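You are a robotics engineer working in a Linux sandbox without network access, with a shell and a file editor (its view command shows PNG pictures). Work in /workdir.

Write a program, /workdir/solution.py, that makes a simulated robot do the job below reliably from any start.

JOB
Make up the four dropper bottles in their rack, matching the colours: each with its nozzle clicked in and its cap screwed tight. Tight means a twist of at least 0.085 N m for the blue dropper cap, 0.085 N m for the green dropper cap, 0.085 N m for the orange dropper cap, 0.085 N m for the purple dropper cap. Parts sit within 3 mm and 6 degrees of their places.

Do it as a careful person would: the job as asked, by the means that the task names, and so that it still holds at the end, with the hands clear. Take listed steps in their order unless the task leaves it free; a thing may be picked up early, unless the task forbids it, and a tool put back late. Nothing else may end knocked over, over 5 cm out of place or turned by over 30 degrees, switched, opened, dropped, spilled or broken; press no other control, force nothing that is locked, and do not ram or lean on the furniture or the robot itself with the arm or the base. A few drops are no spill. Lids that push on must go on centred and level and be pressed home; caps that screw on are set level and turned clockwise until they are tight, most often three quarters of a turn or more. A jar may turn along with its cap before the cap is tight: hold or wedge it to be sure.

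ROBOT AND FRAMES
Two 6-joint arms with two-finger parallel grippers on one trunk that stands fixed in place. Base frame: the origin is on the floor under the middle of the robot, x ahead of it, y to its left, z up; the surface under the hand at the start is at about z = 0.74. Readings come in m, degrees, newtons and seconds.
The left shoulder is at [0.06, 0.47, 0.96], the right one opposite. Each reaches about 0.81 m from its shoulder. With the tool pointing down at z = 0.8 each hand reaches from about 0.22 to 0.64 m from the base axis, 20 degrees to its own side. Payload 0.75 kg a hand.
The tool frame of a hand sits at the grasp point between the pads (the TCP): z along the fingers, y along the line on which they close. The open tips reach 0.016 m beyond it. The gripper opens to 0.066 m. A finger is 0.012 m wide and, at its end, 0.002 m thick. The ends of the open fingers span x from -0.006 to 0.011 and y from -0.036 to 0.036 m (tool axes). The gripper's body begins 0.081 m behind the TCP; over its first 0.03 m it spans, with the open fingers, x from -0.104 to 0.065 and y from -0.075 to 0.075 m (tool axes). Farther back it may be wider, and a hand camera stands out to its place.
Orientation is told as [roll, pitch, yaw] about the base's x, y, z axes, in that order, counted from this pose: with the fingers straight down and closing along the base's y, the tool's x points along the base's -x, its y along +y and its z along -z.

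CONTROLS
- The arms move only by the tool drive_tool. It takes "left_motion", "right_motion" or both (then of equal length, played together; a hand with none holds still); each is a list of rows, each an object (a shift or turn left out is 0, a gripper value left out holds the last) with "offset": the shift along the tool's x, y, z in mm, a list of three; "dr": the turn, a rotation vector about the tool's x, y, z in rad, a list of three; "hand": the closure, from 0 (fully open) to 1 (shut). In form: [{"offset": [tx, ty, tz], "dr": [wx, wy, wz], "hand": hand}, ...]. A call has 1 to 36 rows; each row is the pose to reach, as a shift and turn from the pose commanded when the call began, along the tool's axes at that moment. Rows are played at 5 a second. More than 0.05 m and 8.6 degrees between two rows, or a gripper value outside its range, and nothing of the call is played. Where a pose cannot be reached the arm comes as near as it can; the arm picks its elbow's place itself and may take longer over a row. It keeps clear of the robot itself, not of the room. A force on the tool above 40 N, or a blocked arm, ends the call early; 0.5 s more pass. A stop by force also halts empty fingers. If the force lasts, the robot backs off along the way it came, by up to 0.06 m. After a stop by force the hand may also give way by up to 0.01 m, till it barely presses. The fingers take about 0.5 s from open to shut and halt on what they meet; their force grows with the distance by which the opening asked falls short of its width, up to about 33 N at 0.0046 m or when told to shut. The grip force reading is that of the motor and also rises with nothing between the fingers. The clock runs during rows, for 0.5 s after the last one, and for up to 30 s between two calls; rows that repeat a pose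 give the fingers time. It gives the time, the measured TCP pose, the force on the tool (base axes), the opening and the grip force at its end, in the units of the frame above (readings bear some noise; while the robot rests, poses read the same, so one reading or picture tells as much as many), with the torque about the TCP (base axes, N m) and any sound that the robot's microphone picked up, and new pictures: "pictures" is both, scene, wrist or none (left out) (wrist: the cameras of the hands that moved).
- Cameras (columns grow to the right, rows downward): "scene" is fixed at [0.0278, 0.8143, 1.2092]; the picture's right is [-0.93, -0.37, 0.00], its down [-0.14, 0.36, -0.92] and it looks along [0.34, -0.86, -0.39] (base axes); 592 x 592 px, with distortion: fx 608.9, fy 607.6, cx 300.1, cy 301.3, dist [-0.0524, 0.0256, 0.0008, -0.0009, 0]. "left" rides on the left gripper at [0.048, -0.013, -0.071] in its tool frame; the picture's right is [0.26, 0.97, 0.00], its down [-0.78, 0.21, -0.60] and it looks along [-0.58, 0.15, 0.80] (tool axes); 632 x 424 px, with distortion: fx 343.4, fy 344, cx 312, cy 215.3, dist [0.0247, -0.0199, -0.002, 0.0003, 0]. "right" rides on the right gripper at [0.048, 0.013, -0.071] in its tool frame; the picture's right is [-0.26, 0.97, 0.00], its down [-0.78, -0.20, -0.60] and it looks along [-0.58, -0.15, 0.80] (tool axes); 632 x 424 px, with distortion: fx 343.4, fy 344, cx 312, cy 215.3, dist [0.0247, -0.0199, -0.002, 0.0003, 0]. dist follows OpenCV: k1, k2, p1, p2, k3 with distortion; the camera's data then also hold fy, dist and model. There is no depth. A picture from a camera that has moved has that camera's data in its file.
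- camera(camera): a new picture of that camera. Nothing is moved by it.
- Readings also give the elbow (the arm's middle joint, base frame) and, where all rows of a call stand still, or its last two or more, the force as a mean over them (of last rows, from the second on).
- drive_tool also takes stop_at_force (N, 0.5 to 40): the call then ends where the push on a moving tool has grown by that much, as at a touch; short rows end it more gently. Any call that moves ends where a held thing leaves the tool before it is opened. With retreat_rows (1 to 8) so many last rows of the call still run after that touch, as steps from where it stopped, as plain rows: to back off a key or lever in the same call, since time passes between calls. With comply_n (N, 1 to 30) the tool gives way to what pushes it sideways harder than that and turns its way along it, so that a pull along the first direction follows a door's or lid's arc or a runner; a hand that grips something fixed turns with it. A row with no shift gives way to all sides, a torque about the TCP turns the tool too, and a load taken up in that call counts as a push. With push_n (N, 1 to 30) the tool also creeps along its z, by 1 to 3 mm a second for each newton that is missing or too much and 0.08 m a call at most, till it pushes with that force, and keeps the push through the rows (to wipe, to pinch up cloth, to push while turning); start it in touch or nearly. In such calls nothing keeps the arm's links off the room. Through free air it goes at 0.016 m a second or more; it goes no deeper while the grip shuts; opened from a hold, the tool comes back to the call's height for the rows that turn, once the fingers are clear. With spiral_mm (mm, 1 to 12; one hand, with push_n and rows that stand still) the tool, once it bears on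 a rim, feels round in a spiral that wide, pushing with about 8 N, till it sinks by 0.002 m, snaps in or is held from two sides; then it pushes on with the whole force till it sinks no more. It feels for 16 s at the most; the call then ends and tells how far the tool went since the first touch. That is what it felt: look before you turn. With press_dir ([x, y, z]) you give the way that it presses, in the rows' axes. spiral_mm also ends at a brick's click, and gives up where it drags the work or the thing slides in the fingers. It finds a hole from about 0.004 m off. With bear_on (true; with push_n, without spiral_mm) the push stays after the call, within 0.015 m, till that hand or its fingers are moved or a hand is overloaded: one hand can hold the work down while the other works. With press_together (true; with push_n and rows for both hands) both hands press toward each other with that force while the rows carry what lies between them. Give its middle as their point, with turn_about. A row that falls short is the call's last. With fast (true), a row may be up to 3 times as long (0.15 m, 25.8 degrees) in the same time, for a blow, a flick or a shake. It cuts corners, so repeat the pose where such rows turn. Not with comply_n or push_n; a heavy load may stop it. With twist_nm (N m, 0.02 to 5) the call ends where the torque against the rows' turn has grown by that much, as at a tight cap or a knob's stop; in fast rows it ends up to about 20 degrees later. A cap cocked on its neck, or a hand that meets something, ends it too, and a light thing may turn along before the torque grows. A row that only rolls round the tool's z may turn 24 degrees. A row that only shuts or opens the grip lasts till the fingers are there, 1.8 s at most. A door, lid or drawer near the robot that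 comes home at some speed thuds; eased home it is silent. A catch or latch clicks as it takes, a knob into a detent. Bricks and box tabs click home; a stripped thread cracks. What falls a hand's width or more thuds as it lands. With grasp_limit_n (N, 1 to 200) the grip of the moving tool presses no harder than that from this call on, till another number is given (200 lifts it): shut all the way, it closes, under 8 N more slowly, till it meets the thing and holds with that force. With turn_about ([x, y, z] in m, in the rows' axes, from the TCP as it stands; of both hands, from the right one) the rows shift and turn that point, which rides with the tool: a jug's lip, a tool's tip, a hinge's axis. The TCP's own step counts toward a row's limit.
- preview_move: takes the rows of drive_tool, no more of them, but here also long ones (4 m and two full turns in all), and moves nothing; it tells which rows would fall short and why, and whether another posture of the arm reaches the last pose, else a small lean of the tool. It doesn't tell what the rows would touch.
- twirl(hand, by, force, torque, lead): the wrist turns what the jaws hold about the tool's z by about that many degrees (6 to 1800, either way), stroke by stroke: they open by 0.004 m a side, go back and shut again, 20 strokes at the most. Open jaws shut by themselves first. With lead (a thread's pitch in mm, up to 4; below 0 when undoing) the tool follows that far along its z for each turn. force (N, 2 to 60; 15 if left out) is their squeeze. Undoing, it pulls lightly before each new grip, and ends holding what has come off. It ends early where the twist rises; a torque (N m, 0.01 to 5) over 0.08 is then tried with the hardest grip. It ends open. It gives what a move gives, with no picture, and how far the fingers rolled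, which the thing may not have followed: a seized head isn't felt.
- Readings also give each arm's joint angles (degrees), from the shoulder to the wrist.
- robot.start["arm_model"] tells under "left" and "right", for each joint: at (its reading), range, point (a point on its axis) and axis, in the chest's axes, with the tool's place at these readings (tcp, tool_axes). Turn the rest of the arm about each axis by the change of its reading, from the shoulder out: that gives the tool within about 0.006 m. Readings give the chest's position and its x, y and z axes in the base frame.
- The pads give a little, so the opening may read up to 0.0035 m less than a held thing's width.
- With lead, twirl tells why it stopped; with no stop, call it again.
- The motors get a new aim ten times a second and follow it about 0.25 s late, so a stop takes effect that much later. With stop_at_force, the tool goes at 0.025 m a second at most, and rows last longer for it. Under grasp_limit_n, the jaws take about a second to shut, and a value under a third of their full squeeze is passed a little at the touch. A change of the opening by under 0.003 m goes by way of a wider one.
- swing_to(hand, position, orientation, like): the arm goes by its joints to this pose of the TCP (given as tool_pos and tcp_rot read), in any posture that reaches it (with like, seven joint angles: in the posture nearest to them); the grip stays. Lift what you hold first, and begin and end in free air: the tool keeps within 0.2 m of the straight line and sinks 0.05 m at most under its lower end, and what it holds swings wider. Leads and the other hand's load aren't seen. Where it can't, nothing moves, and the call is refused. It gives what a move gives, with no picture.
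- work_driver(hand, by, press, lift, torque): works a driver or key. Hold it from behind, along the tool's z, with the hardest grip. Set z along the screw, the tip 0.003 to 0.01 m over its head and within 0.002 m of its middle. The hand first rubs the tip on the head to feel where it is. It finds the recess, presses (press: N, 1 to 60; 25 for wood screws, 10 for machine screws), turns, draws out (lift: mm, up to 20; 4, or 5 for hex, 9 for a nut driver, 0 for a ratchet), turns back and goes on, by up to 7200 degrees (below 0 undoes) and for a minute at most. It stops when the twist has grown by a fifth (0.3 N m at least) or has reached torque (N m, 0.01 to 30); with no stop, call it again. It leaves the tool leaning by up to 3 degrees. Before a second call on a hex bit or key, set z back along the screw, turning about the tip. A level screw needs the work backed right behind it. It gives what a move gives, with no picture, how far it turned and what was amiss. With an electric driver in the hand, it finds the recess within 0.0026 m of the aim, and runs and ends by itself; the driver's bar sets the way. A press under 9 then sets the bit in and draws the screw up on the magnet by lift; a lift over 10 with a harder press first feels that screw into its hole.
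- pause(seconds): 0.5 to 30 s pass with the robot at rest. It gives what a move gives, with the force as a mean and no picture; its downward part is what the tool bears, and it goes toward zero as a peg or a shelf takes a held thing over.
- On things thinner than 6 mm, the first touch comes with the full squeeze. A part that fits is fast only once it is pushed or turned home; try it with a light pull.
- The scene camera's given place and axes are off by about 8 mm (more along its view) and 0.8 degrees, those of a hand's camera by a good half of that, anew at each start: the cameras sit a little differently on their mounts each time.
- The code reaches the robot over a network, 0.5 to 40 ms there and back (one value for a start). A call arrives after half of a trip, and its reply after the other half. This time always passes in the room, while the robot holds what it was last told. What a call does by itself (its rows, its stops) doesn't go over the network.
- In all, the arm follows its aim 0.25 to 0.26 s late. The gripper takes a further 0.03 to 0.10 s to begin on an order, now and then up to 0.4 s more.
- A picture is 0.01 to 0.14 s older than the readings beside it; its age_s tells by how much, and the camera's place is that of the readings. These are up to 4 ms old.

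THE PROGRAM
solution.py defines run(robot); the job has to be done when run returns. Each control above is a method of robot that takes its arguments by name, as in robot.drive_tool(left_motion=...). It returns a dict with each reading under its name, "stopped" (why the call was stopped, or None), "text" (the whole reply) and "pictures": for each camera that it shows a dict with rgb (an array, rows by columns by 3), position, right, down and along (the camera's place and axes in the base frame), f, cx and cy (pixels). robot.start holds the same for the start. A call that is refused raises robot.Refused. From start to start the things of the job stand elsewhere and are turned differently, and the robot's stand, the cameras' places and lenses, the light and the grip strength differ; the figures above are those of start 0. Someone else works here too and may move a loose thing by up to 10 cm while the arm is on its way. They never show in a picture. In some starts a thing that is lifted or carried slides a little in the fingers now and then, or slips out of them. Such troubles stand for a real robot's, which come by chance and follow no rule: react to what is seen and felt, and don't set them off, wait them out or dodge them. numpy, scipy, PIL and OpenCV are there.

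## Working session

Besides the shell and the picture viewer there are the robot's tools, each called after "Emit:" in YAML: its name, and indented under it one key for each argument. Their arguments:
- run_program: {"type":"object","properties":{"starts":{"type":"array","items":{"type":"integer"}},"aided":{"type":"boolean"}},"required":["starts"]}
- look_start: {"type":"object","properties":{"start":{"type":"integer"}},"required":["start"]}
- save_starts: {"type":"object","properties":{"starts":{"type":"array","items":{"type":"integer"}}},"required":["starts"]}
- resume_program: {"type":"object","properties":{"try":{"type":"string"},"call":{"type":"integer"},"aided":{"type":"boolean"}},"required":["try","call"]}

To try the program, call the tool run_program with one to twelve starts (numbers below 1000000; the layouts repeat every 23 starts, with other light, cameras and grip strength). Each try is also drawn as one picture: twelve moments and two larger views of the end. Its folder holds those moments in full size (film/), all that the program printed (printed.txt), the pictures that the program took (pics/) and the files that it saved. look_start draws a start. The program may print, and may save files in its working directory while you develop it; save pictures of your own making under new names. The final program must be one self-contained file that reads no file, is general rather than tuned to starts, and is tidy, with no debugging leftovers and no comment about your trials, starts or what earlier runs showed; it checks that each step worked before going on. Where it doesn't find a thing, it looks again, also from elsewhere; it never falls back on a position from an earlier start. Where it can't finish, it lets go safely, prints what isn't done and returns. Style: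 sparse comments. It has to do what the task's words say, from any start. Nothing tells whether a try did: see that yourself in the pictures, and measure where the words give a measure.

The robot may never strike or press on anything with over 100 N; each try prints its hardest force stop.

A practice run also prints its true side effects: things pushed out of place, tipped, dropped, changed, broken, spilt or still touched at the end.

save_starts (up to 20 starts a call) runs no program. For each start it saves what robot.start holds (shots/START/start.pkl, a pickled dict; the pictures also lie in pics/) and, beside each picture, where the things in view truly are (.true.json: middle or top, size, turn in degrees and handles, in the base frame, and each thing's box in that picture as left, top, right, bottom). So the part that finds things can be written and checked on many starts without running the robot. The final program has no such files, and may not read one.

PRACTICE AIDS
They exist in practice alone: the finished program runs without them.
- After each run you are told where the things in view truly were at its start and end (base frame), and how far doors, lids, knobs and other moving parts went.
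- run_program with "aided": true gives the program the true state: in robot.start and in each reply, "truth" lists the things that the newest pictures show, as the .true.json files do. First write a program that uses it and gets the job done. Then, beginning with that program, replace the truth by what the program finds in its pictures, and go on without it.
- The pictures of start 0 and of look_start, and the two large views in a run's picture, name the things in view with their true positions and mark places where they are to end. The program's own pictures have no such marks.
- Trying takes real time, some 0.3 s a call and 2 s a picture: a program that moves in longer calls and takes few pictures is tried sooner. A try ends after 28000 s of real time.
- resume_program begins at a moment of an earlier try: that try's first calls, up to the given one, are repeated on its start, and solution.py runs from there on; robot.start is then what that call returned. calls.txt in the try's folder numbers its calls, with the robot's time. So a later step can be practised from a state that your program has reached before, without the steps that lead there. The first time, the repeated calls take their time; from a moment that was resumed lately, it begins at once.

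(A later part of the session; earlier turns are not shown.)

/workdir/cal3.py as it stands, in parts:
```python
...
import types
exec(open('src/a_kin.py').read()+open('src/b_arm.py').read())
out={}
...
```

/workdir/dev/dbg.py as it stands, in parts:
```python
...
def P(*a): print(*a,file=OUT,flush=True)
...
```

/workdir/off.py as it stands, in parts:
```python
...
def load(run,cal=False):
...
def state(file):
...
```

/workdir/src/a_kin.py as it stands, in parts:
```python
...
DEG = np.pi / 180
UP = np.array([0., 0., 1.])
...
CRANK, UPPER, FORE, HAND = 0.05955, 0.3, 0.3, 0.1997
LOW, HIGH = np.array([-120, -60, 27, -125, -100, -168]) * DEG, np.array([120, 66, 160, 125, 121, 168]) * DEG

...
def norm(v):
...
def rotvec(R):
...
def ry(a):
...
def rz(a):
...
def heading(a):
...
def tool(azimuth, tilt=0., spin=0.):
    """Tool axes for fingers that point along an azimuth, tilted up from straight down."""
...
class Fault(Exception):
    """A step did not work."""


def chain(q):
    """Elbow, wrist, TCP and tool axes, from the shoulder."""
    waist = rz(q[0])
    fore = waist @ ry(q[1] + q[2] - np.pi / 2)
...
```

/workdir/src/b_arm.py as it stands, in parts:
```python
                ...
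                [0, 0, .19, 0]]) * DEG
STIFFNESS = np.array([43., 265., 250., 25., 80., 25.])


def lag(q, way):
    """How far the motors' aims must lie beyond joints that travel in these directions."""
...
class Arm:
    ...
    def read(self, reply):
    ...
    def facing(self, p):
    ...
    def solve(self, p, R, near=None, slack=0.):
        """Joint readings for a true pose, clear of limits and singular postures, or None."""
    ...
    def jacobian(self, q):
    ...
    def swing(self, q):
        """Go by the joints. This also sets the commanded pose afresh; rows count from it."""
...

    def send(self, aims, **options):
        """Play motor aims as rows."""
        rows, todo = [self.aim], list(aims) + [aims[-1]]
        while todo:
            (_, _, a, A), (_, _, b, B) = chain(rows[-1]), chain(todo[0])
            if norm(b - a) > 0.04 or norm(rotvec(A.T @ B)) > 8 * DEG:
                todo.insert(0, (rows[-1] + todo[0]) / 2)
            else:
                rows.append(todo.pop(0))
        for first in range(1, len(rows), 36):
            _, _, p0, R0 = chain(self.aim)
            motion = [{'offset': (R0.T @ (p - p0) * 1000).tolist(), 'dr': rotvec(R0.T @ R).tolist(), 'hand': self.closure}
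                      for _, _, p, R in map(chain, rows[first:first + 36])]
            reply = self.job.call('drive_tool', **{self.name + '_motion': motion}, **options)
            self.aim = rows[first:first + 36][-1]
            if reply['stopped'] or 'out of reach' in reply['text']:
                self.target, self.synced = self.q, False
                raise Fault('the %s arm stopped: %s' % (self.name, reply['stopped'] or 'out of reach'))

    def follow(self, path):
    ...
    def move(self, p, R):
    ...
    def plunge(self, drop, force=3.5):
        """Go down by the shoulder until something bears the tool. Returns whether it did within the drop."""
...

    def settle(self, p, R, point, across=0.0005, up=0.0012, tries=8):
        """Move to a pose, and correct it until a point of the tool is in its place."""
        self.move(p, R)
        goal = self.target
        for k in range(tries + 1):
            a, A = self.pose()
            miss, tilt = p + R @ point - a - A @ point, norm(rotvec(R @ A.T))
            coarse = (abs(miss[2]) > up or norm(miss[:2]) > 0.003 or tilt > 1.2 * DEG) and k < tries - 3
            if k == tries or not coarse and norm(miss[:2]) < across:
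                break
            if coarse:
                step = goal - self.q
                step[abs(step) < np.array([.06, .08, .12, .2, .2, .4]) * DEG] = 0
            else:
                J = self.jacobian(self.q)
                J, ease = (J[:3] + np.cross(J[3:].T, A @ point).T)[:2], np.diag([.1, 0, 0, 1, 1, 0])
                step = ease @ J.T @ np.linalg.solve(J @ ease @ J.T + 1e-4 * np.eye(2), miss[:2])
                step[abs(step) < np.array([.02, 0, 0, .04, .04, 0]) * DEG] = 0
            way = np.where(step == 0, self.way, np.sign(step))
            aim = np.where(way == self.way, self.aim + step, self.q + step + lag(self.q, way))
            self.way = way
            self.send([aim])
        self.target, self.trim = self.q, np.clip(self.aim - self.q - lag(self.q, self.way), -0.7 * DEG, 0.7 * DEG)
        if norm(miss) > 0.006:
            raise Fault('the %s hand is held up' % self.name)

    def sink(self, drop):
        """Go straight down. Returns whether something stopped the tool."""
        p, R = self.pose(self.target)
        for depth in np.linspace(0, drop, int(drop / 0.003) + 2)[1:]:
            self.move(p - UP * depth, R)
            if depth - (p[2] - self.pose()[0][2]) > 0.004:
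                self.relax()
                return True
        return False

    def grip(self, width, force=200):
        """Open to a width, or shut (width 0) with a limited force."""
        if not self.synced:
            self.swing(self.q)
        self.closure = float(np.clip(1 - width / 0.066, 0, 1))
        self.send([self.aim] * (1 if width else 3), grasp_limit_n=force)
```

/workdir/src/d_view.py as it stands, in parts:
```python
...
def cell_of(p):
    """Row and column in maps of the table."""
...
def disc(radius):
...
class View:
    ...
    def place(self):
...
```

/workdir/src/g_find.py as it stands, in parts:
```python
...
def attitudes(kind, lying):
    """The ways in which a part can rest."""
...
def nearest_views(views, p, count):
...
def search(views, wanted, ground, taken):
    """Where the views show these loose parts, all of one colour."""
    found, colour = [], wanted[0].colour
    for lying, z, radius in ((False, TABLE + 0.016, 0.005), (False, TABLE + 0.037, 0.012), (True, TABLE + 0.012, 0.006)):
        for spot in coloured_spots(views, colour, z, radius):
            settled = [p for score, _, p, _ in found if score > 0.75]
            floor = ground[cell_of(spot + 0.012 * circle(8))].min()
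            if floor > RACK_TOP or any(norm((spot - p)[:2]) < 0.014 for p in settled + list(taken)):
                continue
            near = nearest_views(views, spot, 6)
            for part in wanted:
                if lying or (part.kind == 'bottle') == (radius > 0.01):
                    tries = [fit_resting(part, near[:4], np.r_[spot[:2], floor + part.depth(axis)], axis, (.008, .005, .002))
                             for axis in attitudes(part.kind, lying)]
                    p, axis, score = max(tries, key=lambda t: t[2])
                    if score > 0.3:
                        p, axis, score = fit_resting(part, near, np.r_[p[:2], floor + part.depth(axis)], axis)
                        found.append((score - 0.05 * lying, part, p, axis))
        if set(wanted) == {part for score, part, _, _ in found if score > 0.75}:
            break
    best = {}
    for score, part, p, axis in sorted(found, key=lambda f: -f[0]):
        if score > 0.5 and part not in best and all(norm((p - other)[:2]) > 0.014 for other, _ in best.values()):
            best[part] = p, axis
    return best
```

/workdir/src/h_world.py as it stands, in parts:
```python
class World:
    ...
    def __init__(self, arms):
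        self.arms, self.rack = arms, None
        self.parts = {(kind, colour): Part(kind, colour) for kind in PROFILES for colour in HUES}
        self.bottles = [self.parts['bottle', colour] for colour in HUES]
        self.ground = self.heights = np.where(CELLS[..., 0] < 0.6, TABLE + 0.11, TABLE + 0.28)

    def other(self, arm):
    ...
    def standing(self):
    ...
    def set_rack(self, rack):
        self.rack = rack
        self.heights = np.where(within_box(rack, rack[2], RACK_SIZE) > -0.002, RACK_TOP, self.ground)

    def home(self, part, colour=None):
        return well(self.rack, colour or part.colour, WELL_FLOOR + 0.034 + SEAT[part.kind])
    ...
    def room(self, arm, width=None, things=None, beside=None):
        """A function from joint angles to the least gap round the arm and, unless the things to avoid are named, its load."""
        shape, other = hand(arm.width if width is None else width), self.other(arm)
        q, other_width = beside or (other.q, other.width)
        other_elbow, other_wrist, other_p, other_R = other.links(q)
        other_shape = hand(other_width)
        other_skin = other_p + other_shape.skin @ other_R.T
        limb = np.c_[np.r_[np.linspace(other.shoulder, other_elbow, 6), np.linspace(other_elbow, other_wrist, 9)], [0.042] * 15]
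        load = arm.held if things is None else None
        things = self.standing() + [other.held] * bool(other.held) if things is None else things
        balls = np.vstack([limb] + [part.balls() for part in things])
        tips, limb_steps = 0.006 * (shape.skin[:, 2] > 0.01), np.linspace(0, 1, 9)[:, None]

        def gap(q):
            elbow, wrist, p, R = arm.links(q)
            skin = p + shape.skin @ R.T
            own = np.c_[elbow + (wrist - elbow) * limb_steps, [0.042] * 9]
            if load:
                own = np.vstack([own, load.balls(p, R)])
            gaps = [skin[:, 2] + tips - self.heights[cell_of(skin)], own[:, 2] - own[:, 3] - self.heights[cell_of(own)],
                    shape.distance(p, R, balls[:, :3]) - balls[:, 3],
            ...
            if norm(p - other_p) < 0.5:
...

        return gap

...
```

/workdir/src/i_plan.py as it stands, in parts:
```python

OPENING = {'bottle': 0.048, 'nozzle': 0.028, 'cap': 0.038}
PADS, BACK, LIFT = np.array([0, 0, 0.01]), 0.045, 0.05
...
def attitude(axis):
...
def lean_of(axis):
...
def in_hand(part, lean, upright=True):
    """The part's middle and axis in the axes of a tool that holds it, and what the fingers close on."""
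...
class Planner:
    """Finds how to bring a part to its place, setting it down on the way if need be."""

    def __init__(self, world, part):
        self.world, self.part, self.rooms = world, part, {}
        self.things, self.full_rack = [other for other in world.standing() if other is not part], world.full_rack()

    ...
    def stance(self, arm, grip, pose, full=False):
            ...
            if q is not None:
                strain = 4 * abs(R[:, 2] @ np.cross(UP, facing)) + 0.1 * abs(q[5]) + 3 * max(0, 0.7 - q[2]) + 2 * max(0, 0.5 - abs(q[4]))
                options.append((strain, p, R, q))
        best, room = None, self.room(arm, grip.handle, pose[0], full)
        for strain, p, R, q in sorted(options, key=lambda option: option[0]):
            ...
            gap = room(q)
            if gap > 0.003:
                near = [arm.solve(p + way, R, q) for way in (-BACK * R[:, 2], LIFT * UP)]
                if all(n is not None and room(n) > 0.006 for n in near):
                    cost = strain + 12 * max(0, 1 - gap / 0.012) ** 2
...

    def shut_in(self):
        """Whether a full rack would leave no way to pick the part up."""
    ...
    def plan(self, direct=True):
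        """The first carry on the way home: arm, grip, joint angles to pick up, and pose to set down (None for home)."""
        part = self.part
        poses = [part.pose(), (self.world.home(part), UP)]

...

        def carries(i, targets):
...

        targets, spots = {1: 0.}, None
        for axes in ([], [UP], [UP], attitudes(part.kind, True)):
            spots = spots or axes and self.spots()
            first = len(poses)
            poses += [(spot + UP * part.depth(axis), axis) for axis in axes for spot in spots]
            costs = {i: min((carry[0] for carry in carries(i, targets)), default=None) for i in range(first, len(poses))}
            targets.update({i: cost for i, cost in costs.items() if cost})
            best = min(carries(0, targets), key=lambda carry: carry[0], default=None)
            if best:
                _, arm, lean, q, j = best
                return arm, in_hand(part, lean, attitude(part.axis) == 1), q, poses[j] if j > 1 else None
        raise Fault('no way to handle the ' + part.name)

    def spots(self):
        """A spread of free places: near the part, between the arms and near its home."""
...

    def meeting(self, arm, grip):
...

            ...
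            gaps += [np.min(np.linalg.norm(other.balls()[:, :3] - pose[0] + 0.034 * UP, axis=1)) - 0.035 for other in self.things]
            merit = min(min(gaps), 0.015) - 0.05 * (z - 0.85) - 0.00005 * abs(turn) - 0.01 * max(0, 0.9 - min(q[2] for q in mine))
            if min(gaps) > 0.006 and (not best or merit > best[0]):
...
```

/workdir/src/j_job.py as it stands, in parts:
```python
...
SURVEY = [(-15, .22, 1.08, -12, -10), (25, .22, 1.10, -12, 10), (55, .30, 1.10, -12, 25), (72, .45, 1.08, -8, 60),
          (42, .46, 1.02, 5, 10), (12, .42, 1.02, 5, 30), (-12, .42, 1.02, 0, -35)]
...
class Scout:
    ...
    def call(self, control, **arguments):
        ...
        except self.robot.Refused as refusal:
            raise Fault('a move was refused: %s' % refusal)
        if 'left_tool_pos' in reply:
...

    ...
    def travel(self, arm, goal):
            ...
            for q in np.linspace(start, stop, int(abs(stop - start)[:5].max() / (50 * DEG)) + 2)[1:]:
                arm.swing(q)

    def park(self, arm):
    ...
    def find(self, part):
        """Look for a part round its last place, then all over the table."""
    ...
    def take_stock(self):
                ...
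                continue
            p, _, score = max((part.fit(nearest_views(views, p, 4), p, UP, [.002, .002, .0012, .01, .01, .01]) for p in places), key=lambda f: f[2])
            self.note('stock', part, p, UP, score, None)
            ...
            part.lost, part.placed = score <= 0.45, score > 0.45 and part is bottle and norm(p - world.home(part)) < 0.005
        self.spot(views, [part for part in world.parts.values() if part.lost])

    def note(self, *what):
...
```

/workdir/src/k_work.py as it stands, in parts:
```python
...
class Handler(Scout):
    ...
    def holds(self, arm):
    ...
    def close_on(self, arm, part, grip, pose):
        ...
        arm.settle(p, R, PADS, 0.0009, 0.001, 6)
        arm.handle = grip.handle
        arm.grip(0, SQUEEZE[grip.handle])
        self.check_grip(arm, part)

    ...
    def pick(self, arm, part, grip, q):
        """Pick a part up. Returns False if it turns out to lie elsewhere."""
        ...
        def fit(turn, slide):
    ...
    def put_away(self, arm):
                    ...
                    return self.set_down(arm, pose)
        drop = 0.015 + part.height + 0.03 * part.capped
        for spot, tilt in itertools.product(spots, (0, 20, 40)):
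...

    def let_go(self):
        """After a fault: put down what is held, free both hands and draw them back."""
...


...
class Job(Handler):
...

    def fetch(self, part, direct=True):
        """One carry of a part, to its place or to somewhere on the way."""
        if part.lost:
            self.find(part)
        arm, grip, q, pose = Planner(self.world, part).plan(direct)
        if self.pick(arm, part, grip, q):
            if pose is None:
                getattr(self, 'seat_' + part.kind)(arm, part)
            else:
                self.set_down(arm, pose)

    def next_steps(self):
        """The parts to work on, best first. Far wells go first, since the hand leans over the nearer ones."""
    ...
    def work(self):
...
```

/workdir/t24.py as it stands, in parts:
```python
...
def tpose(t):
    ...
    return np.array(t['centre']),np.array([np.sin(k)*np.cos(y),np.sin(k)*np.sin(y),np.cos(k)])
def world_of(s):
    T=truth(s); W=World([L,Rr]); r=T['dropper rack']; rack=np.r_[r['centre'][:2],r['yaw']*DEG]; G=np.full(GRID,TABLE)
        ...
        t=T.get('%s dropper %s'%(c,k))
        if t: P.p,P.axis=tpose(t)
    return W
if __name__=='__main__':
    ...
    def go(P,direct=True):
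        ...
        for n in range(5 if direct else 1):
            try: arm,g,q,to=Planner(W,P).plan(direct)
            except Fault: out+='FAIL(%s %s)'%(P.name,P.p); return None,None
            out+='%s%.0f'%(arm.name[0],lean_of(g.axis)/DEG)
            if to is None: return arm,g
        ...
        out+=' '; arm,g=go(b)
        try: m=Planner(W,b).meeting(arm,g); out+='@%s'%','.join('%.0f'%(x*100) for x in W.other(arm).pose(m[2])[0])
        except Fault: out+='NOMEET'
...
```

```bash
cd /workdir; mkdir -p old/v3; cp src/* old/v3/; python - <<'EOF'
def sub(f,a,b,n=1):
    s=open(f).read(); assert s.count(a)>=1,(f,a); open(f,'w').write(s.replace(a,b))
def between(f,a,b,new):
    s=open(f).read(); i=s.index(a); j=s.index(b,i) if b else len(s); open(f,'w').write(s[:i]+new+s[j:])
sub('src/a_kin.py','''    """A step did not work."""
''','''    """A step did not work."""


class Refusal(Fault):
    """The robot would not make a move."""
''')
sub('src/a_kin.py','[-120, -60, 27, -125, -100, -168]','[-120, -60, 40, -125, -100, -168]')
sub('src/j_job.py',"raise Fault('a move was refused","raise Refusal('a move was refused")
sub('src/j_job.py',"                arm.swing(q)\n","                arm.glide(q)\n")
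sub('src/b_arm.py','''    def send(self, aims''','''    def glide(self, q, splits=2):
        """Swing, in shorter legs or as rows if the robot refuses."""
        try:
            self.swing(q)
        except Refusal:
            if not splits:
                return self.follow(np.linspace(self.q, q, 4)[1:])
            self.glide((self.q + q) / 2, splits - 1)
            self.glide(q, splits - 1)

    def send(self, aims''')
between('src/b_arm.py','    def settle(','    def sink(','''    def settle(self, p, R, point, across=0.0005, up=0.0012, tries=8):
        """Move to a pose, and correct it until a point of the tool is in its place. The elbow is too coarse for the last of that."""
        self.move(p, R)
        goal = self.target
        for k in range(tries + 1):
            a, A = self.pose()
            miss = p + R @ point - a - A @ point
            coarse, high = k < 2 and (norm(miss[:2]) > 0.003 or norm(rotvec(R @ A.T)) > 1.2 * DEG), abs(miss[2]) > up
            if k == tries or not coarse and not high and norm(miss[:2]) < across:
                break
            if coarse:
                step = goal - self.q
                step[abs(step) < np.array([.06, .08, .12, .2, .2, .4]) * DEG] = 0
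            else:
                J, n = self.jacobian(self.q), 2 + high
                J, ease = (J[:3] + np.cross(J[3:].T, A @ point).T)[:n], np.diag([.1, high, 0, 1, 1, 0])
                step = ease @ J.T @ np.linalg.solve(J @ ease @ J.T + 1e-4 * np.eye(n), miss[:n])
                step[abs(step) < np.array([.02, 0, 0, .04, .04, 0]) * DEG] = 0
            way = np.where(step == 0, self.way * LIGHT, np.sign(step))
            aim = np.where(way == self.way, self.aim + step, self.q + step + lag(self.q, way))
            self.way = way
            self.send([aim])
        self.target, self.trim = self.q, np.clip(self.aim - self.q - lag(self.q, self.way), -0.7 * DEG, 0.7 * DEG)
        if norm(miss) > 0.006:
            raise Fault('the %s hand is held up' % self.name)

''')
sub('src/b_arm.py','''25., 80., 25.])
''','''25., 80., 25.])
LIGHT = np.array([1, 0, 0, 1, 1, 1])
''')
sub('src/b_arm.py','''        self.send([self.aim] * (1 if width else 3), grasp_limit_n=force)''','''        self.way, self.trim = self.way * LIGHT, self.trim * LIGHT
        self.send([np.where(LIGHT, self.aim, self.q + lag(self.q, 0))] * (1 if width else 3), grasp_limit_n=force)''')
sub('src/h_world.py','''        self.ground = self.heights = np.where''','''        self.ground = self.heights = self.cores = np.where''')
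sub('src/h_world.py','''RACK_TOP, self.ground)
''','''RACK_TOP, self.ground)
        self.cores = cv2.erode(np.float32(self.heights), disc(0.006))
''')
sub('src/h_world.py','''            gaps = [skin[:, 2] + tips - self.heights[cell_of(skin)], own[:, 2]''','''            low, cells = skin[:, 2] + tips, cell_of(skin)
            gaps = [np.maximum(low - self.heights[cells], np.minimum(low - self.cores[cells], 0.0032)), own[:, 2]''')
sub('src/h_world.py','''unless the things to avoid are named, its load."""''','''unless the things to avoid are named, its load.

        The map overstates rims and ledges, so grazing one counts as a very small gap."""''')
sub('src/i_plan.py',"'nozzle': 0.028","'nozzle': 0.023")
sub('src/i_plan.py','''    def __init__(self, world, part):
        self.world, self.part, self.rooms = world, part, {}''','''    def __init__(self, world, part):
        self.world, self.part, self.rooms = world, part, {}
        self.margin = 0.0005 if part.arm else 0.003''')
sub('src/i_plan.py','''                strain = 4 * abs(R[:, 2] @ np.cross(UP, facing)) + 0.1 * abs(q[5]) + 3 * max(0, 0.7 - q[2]) + 2 * max(0, 0.5 - abs(q[4]))
''','''                strain = 4 * abs(R[:, 2] @ np.cross(UP, facing)) + 0.1 * abs(q[5])
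                strain += 30 * max(0, 1.2 - q[2]) ** 2 + 20 * max(0, 0.55 - abs(q[4])) ** 2
''')
sub('src/i_plan.py','''            if gap > 0.003:
''','''            if gap > self.margin:
''')
sub('src/i_plan.py','room(n) > 0.006 for n in near','room(n) > 2 * self.margin for n in near')
sub('src/i_plan.py','''pose to set down (None for home)."""''','''pose to set down (None for home).

        None if there is no way."""''')
between('src/i_plan.py','        targets, spots = {1: 0.}, None','    def spots(','''        targets, spots = {1: 0.}, None
        for depth, axes in enumerate(([], [UP], [UP], attitudes(part.kind, True))):
            spots = spots or axes and self.spots()
            first = len(poses)
            poses += [(spot + UP * part.depth(axis), axis) for axis in axes for spot in spots]
            costs = {i: min((carry[0] for carry in carries(i, targets)), default=None) for i in range(first, len(poses))}
            targets.update({i: cost for i, cost in costs.items() if cost})
            best = min(carries(0, targets), key=lambda carry: carry[0], default=None)
            if best and (best[0] < 8 * (depth + 1) or depth > 1):
                _, arm, lean, q, j = best
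                return arm, in_hand(part, lean, attitude(part.axis) == 1), q, poses[j] if j > 1 else None

''')
sub('src/i_plan.py',"0.01 * max(0, 0.9 - min(q[2] for q in mine))","0.02 * max(0, 1.2 - min(q[2] for q in mine + theirs))")
sub('src/g_find.py','''                        found.append((score - 0.05 * lying, part, p, axis))''','''                        found.append((score - 0.05 * lying, part, np.r_[p[:2], floor + part.depth(axis)], axis))''')
sub('src/k_work.py','''        arm.handle = grip.handle
''','''        if part.kind == 'nozzle' and attitude(pose[1]) == 0:
            arm.plunge(0.002, 2.5)
        arm.handle = grip.handle
''')
between('src/k_work.py',"        drop = 0.015 + part.height","    def let_go(",'''        drop, room = 0.015 + part.height + 0.03 * part.capped, self.world.room(arm, OPENING[arm.handle], planner.things)
        for spot, tilt in itertools.product(spots, (0, 20, 40)):
            way = [arm.solve(spot + (0.022 + up) * UP, tool(arm.facing(spot), tilt * DEG)) for up in (drop, drop / 2, 0)]
            if self.holds(arm) and all(q is not None and room(q) > 0.005 for q in way):
                self.travel(arm, way[0])
                return arm.sink(drop)

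''')
between('src/k_work.py',"    def fetch(","        if self.pick(",'''    def fetch(self, part, direct=True):
        """One carry of a part, to its place or to somewhere on the way; or else of a part that hems it in."""
        if part.lost:
            self.find(part)
        near = [other for other in self.world.standing() if not other.placed and not other.lost and 0 < norm(other.p - part.p) < 0.09]
        for part, direct in [(part, direct)] + [(other, False) for other in sorted(near, key=lambda other: norm(other.p - part.p))]:
            if plan := Planner(self.world, part).plan(direct):
                break
        else:
            raise Fault('no way to take hold of a part')
        arm, grip, q, pose = plan
''')
between('src/j_job.py',"            p, _, score = max((part.fit(nearest","        self.spot(views, [part for part in world.parts.values() if part.lost])",'''            for shift, tilt in ((0.0015, 0.01), (0.004, 0.15)):
                fits = [part.fit(nearest_views(views, p, 4), p, UP, [shift] * 3 + [tilt] * 3, reaches=(.008, .005, .003, .001, .001)) for p in places]
                p, axis, score = max(fits, key=lambda fit: fit[2])
                if score > 0.5:
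                    part.p, part.axis = p, axis if axis[2] < np.cos(5 * DEG) else UP
                    break
            self.note('stock', part, p, axis, score, None)
            part.lost = score <= 0.5
            part.placed = not part.lost and part is bottle and part.axis is UP and norm(p - world.home(part)) < 0.005
''')
sub('t24.py','''            try: arm,g,q,to=Planner(W,P).plan(direct)
            except Fault:''','''            try: arm,g,q,to=Planner(W,P).plan(direct)
            except TypeError:''')
sub('t24.py',"out+='%s%.0f'%(arm.name[0],lean_of(g.axis)/DEG)","out+='%s%.0f'%(arm.name[0],lean_of(g.axis)/DEG)+('!' if q[2]<50*DEG else '')")
sub('t24.py',"        if t: P.p,P.axis=tpose(t)","        if t: P.p,P.axis=tpose(t)\n        if t and t['tilt']==101: P.axis=rz(AX.get(s,0)*DEG)@ry(101*DEG)@UP")
sub('t24.py',"def world_of","AX={8:-13,21:178,11:105,6:0,20:0}\ndef world_of")
sub('t24.py',"out+='@%s'%','.join('%.0f'%(x*100) for x in W.other(arm).pose(m[2])[0])","pass")
EOF
cat > t42.py <<'EOF'
from off import *
for run,f,c in(('031_start8','n113','green'),('031_start21','n116','blue')):
    W=state('runs/%s/%s.pkl'%(run,f)); P=W.parts['nozzle',c]; P.p[2]=.744+P.depth(P.axis); pl=Planner(W,P); print(pl.shut_in()); r=pl.plan(); print(r and (r[0].name,lean_of(r[1].axis)/DEG,r[2]/DEG,r[3]))
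print([[ (lambda az:(lambda q:None if q is None else round(q[2]/DEG))(L.solve(np.r_[L.shoulder[:2],z]+heading(az)*rad,tool(az,t*DEG,sp*DEG))))(-a*DEG) for a,rad,z,t,sp in SURVEY]])
EOF
python t42.py; (python t24.py 0 1 2 3 4 5 6 7 8 9 10 > /tmp/a.txt &  python t24.py 11 12 13 14 15 16 17 18 19 20 21 22 > /tmp/b.txt; wait); cat /tmp/a.txt /tmp/b.txt
```

```text
False
('right', np.float64(90.0), array([19.99, 37.65, 97.45,  9.55, 59.38, 24.99]), (array([0.38, 0.  , 0.75]), array([-0.98,  0.  , -0.19])))
False
('right', np.float64(-90.0), array([ 9.1 , 42.27, 84.94, -0.37, 50.49, 13.46]), (array([0.34, 0.  , 0.75]), array([-0.98,  0.  , -0.19])))
[[106, 102, 87, 49, 76, 87, 82]]
0 5s  l0 l6 l18 l24r6 l24 l12 r18 r18 r0l6 r24 r18 r24 | l0 l12 r18 r6
1 4s  l12 l0 l0 l18 r45 r35 r35 r35 r24l24 l18 r35 r35 | l18 l6 l0 l0
2 6s  l24 l24 l-35 l6r12 r0l35 r45 r24 r12 r6l24 r0l35 r24 r12 | l35 l35 l35 r12
3 15s  l6 l18 l24 l0r45 r6l12 r6l24 r0l35 r45 r6l18 ? l24 r18r45 | l12 l24 l24! r45!
4 5s  l0 l6 l18 l0r18 l35 l24 l35 r35 r6l6 l6 r24 r24 | l0 l6 l18 r18
5 3s  l24 l18 l18 l12 r45 r35 r12 r24 l35 r35 r18 r6 | l35 l24 l18 r6
6 8s  r35 r12 l0r0 r18 r6 r6 r0 r-115r-51r0 r6 r0 r0 r0 | r6 r0 r0 r0
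7 4s  l0 l0 l18 l24 r35 r35 l24 l24 r35 l45 r24 r24 | l0 l0 l12 l24
8 11s  l0 l0 l12 l18 r18l12 r90l62l6 l18 r24 r6l6 r24l6 r6l12 r35 | l0 l6 l12 r24
9 5s  l0 l0 l6 l0 l24 r24 l0 l24 r18 l0 r0l12 r0l6 | l0 l0 l0 l0
10 4s  l6 l18 l0r35 l0r35 r24 r24 l35 r35 r24 r24 r24 r35 | l6 l24 r35 r35
11 7s  l0 l0 l6 l18 l12 r115l62l0 l6 l18 l0 l6 r24 r18 | l0 l0 l6 r18
12 6s  l0 l6 l0 l0 l12 l18 l35 l0 r0l0 r35l0 l0 r6l0 | l0 l0 l0 l0
13 7s  l6 l0 l0 l6 l0 r24l0 l0 l6 r12l6 r12l0 l18 l24 | l0 l0 l0 l6
14 7s  l0 l0 l0 l6 r35 r18l6 r0l6 r18l6 r35 l0 r24l0 l18 | l0 l0 l0 l12
15 4s  l35 l24 l6 l0 r18 l45 r18 r12 r18 r24 r24 r12 | r18 r18 l12 l0
16 9s  l0 l12 l18 l35 r35 r35 r45 r45 l24 r35 l24 r0l35 | l0 l12 l24 l35
17 12s  move blue nozzle:l35 move green cap:r35 l0 l12 l18 l0r24 l6 l12 r45 r24 r135l59l6 l12 r0l18 r24 | l12 l12 l24 r24
18 5s  l0 l6 l6 l12 r24l0 l18 r35 l18 r0l6 l0 r35 r18 | l0 l0 l6 r24
19 5s  l18 l18 l12 l6 r0 r18 r35 r0l6 r0 r12 r24 r0l6 | r0 r18 l12 l6
20 11s  l0r35 r24 l35 l24 r35 r-115r59r18 r18 r0 r135r59r45 l45 l35 r0 | r45 r24 r12 r6
21 8s  l24 l18 r24 l24r6 r90r59l12 r24 r12 r6 r6l12 r24 r12 r6 | l12 l24 r12 r6
22 6s  l6 l6 l18 l6r0 r35 r24 r12 r0 r0l18 r18 r12 l24r0 | l0 l12 r12 r0
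```

```bash
cd /workdir && ls && wc -l src/*.py dev/*.py && cat mk.sh && cat dev/dbg.py dev/g3.py
```

```text
__pycache__
b0.py
cal1.py
cal2.py
cal3.py
carve.py
cl.py
dev
fr1.py
ims.py
lg.py
mk.sh
mont.py
o.sh
off.py
old
out.txt
pic.py
pics
plotl.py
resume.txt
runs
shots
sm.py
solution.py
src
start0
t1.py
t10.py
t11.py
t12.py
t13.py
t14.py
t15.py
t16.py
t17.py
t18.py
t19.py
t2.py
t20.py
t21.py
t22.py
t23.py
t24.py
t25.py
t26.py
t27.py
t28.py
t29.py
t3.py
t30.py
t31.py
t32.py
t33.py
t34.py
t35.py
t36.py
t37.py
t38.py
t39.py
t4.py
t40.py
t41.py
t42.py
t5.py
t6.py
t7.py
t8.py
t9.py
tab.py
v
   116 src/a_kin.py
   233 src/b_arm.py
    61 src/c_hand.py
   112 src/d_view.py
   123 src/e_rack.py
   127 src/f_part.py
   145 src/g_find.py
   104 src/h_world.py
   156 src/i_plan.py
   158 src/j_job.py
   433 src/k_work.py
    38 dev/base0.py
     1 dev/cal.py
    73 dev/dbg.py
    29 dev/e1.py
    26 dev/e2.py
    24 dev/e3.py
    54 dev/e4.py
    19 dev/e5.py
    15 dev/e6.py
    17 dev/e7.py
    22 dev/e8.py
    20 dev/e9.py
    10 dev/f1.py
    14 dev/f2.py
    11 dev/g1.py
    13 dev/g2.py
     6 dev/g3.py
    21 dev/h1.py
    45 dev/h2.py
     9 dev/kin0.py
    17 dev/r1.py
     5 dev/s4.py
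    25 dev/xjob.py
  2282 total
cat src/*.py dev/dbg.py dev/$1.py > solution.py


import pickle, time, traceback
np.set_printoptions(precision=1,suppress=True,linewidth=200)
OUT=open('out.txt','w')
def P(*a): print(*a,file=OUT,flush=True)
def overlay(v,part,p,axis,size=240):
    c=v.project(p); half=(part.height*0.7+0.012+0.01*bool(part.top))*v.K[0,0]/max(.03,(p-v.eye)@v.axes[:,2]); k=size/2/half
    im=cv2.warpAffine(v.rgb[...,::-1].copy(),np.array([[k,0,size/2-k*c[0]],[0,k,size/2-k*c[1]]]),(size,size),flags=cv2.INTER_CUBIC)
    im=((im/255.)**.7*255).astype(np.uint8)
    for col,pts,uv,n in part.outline(v,p,axis):
        s=v.sees(pts,0.0004,part); o=v.edges(col,uv,n,2)
        for u,nn,ss,oo in zip(uv,n,s,o):
            cv2.circle(im,tuple(int(x) for x in np.clip(((u-c)*k+size/2)*4,-9999,9999)),4,(0,255,255) if ss and abs(oo)<1 else (0,0,255) if ss else (255,255,0),-1,cv2.LINE_AA,2)
    return im
class DJob(Job):
    def __init__(s,robot):
        s.T={}; s.n=0; s.LOG=[]; s.PICS=[]; s.NOTES=[]; s.IMS=[]; s.truth(robot.start); s.r=robot.start; s.t0=time.time(); super().__init__(robot)
    def truth(s,r):
        for t in r.get('truth') or []: s.T[t['name'].replace(' dropper','')]=t
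    def call(s,what,**kw):
        pre=[(a.aim.copy(),a.q.copy(),a.way.copy(),a.target.copy(),a.trim.copy(),a.push.copy()) for a in s.arms]
        try: r=super().call(what,**kw)
        except Exception as e: P('   !!',s.n,what,repr(e)[:200]); raise
        s.n+=1; s.r=r; s.truth(r)
        s.LOG.append((what,kw,{k:v for k,v in r.items() if k not in('pictures','text','truth')},pre,[a.q.copy() for a in s.arms]))
        if r.get('stopped') or r.get('heard'): P('   !',s.n,what,r.get('stopped'),r.get('heard'))
        return r
    def look(s,arm):
        s.call('pause',seconds=0.5); pic=s.call('camera',camera=arm.name)['pictures'][arm.name]; s.PICS.append((s.n,arm.name,pic,arm.q.copy(),arm.width,dict(s.T),arm.errors.copy()))
        v=View(arm,pic); v.n=s.n; v.rgb=cv2.undistort(np.asarray(pic['rgb']),v.K,np.asarray(pic['dist'],float)); return v
    def note(s,what,part,p,axis,score,view):
        if what=='fault': P(s.n,'FAULT',p,'@',' < '.join(f.name for f in traceback.extract_tb(p.__traceback__)[::-1][:5])); return
        s.NOTES.append((s.n,what,part and part.name,p,axis,score,dict(s.T)))
        if part is None: P(s.n,what,(p[:2]*1e3),'%.1f'%(p[2]/DEG),'rms %.2f'%np.sqrt(np.mean(axis**2)),score); return
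        if what in('twist','turn'):
            c,b=s.T[part.colour+' cap'],s.T[part.colour+' bottle']
            P(s.n,what,'rel %d bot y%d t%d'%((c['yaw']-b['yaw']+180)%360-180,b['yaw'],b['tilt']),'dz %.0f'%((c['centre'][2]-b['centre'][2])*1e3),'T %.2f load %.2f'%(p,axis) if what=='twist' else p*1e3); return
        t=s.T.get(part.name); a=part.arm
        d='' if not t or what=='gripped' else 'err %s t%d y%d'%((p-t['centre'])*1e3,t['tilt'],t['yaw'])
        loc=''
        if a: tp,R=a.pose(); lp,la=(p,axis) if what=='gripped' else ((p-tp)@R,axis@R); loc='%s loc %s lean %.0f/%.0f w %.1f F %.0f'%(a.name[0],lp*1e3,np.arctan2(-la[0],-la[2])/DEG,la[1]/DEG,a.width*1e3,a.force[2])
        if a and what[:5] in('press','felt'): loc='F %.0f'%a.force[2]
        if what in('over','felt') and part.kind!='bottle' or what[:5]=='press':
            b=s.T[part.colour+' bottle']; n=s.T[part.colour+(' nozzle' if part.kind=='cap' else ' bottle')]; loc='rel %s bt%d '%((np.array(t['centre'])-n['centre'])[:2]*1e3,b['tilt'])+loc
        P(s.n,what,part.name,'' if what=='gripped' else p*1e3,'%.2f'%score if view or what=='stock' else '%.1f'%(score*1e3),d,loc)
        if view:
            im=overlay(view,part,p,axis); cv2.putText(im,'%d %s %.2f'%(s.n,what,score),(3,14),0,.5,(0,255,0),1); s.IMS.append(im)
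    def attempt(s,part,direct=True):
        super().attempt(part,direct); s.save('n%d'%s.n); P('--',s.n,part.name,'clock %.0f real %.0f'%(s.r.get('clock',0),time.time()-s.t0))
        if sum(p.faults for p in s.world.parts.values())>=MAXF: raise Fault('dev stop')
    def survey(s):
        if s.world.rack is None:
            super().survey(); s.save('n%d'%s.n); P('--',s.n,'survey rms %.2f'%np.median(s.rms),'lost',[p.name for p in s.world.parts.values() if p.lost],'err',[(p.name,(p.p-s.T[p.name]['centre'])*1e3) for p in s.world.standing() if p.name in s.T and norm(p.p-s.T[p.name]['centre'])>.007],'odd',[(p.name,p.axis) for p in s.world.standing() if p.axis[2]<.9])
    def save(s,name):
        W=s.world; pickle.dump(dict(start={k:s.robot.start[k] for k in s.robot.start if k!='truth'},arms=[{k:v for k,v in a.__dict__.items() if k not in('job','held')} for a in s.arms],
            parts={k:{x:(y.kind if x=='top' and y else y) for x,y in p.__dict__.items() if x!='arm'} for k,p in W.parts.items()},ground=W.ground,rack=W.rack,n=s.n,T=s.T),open(name+'.pkl','wb')); P('saved',name,s.n)
    @classmethod
    def restore(cls,robot,file):
        S=pickle.load(open(file,'rb')); now=robot.start; robot.start=S['start']; s=cls(robot); s.n=S['n']; s.T=S['T']
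        for a,d in zip(s.arms,S['arms']): a.__dict__.update(d)
        for k,d in S['parts'].items():
            p=s.world.parts[k]; p.__dict__.update({x:y for x,y in d.items() if x in('p','axis','lost','placed','tight')})
            if d.get('top'): p.top=s.world.parts[d['top'],k[1]]
            if d.get('done') and k[0]=='bottle': p.placed=True
            elif d.get('done'): s.world.parts['bottle',k[1]].take_on(p)
        s.world.ground=S['ground']; s.world.set_rack(S['rack']); return s
    def dump(s):
        pickle.dump(dict(start=s.robot.start,pics=s.PICS,log=s.LOG,T=s.T,notes=s.NOTES),open('data.pkl','wb')); pickle.dump(s.IMS,open('ims.pkl','wb')); P('calls %d pics %d clock %.0f real %.0f cpu %.0f'%(s.n,len(s.PICS),s.r.get('clock',0),time.time()-s.t0,time.process_time()))
def begin(robot):
    if len(robot.start.get('pictures',{}))==3: return DJob(robot)
    return DJob.restore(robot,open('/workdir/resume.txt').read().strip())
MAXF=5
def run(robot):
    J=begin(robot)
    try:
        J.work(); P('UNDONE',J.undone())
    except Exception: P(traceback.format_exc()[-620:])
    finally: J.dump()
```

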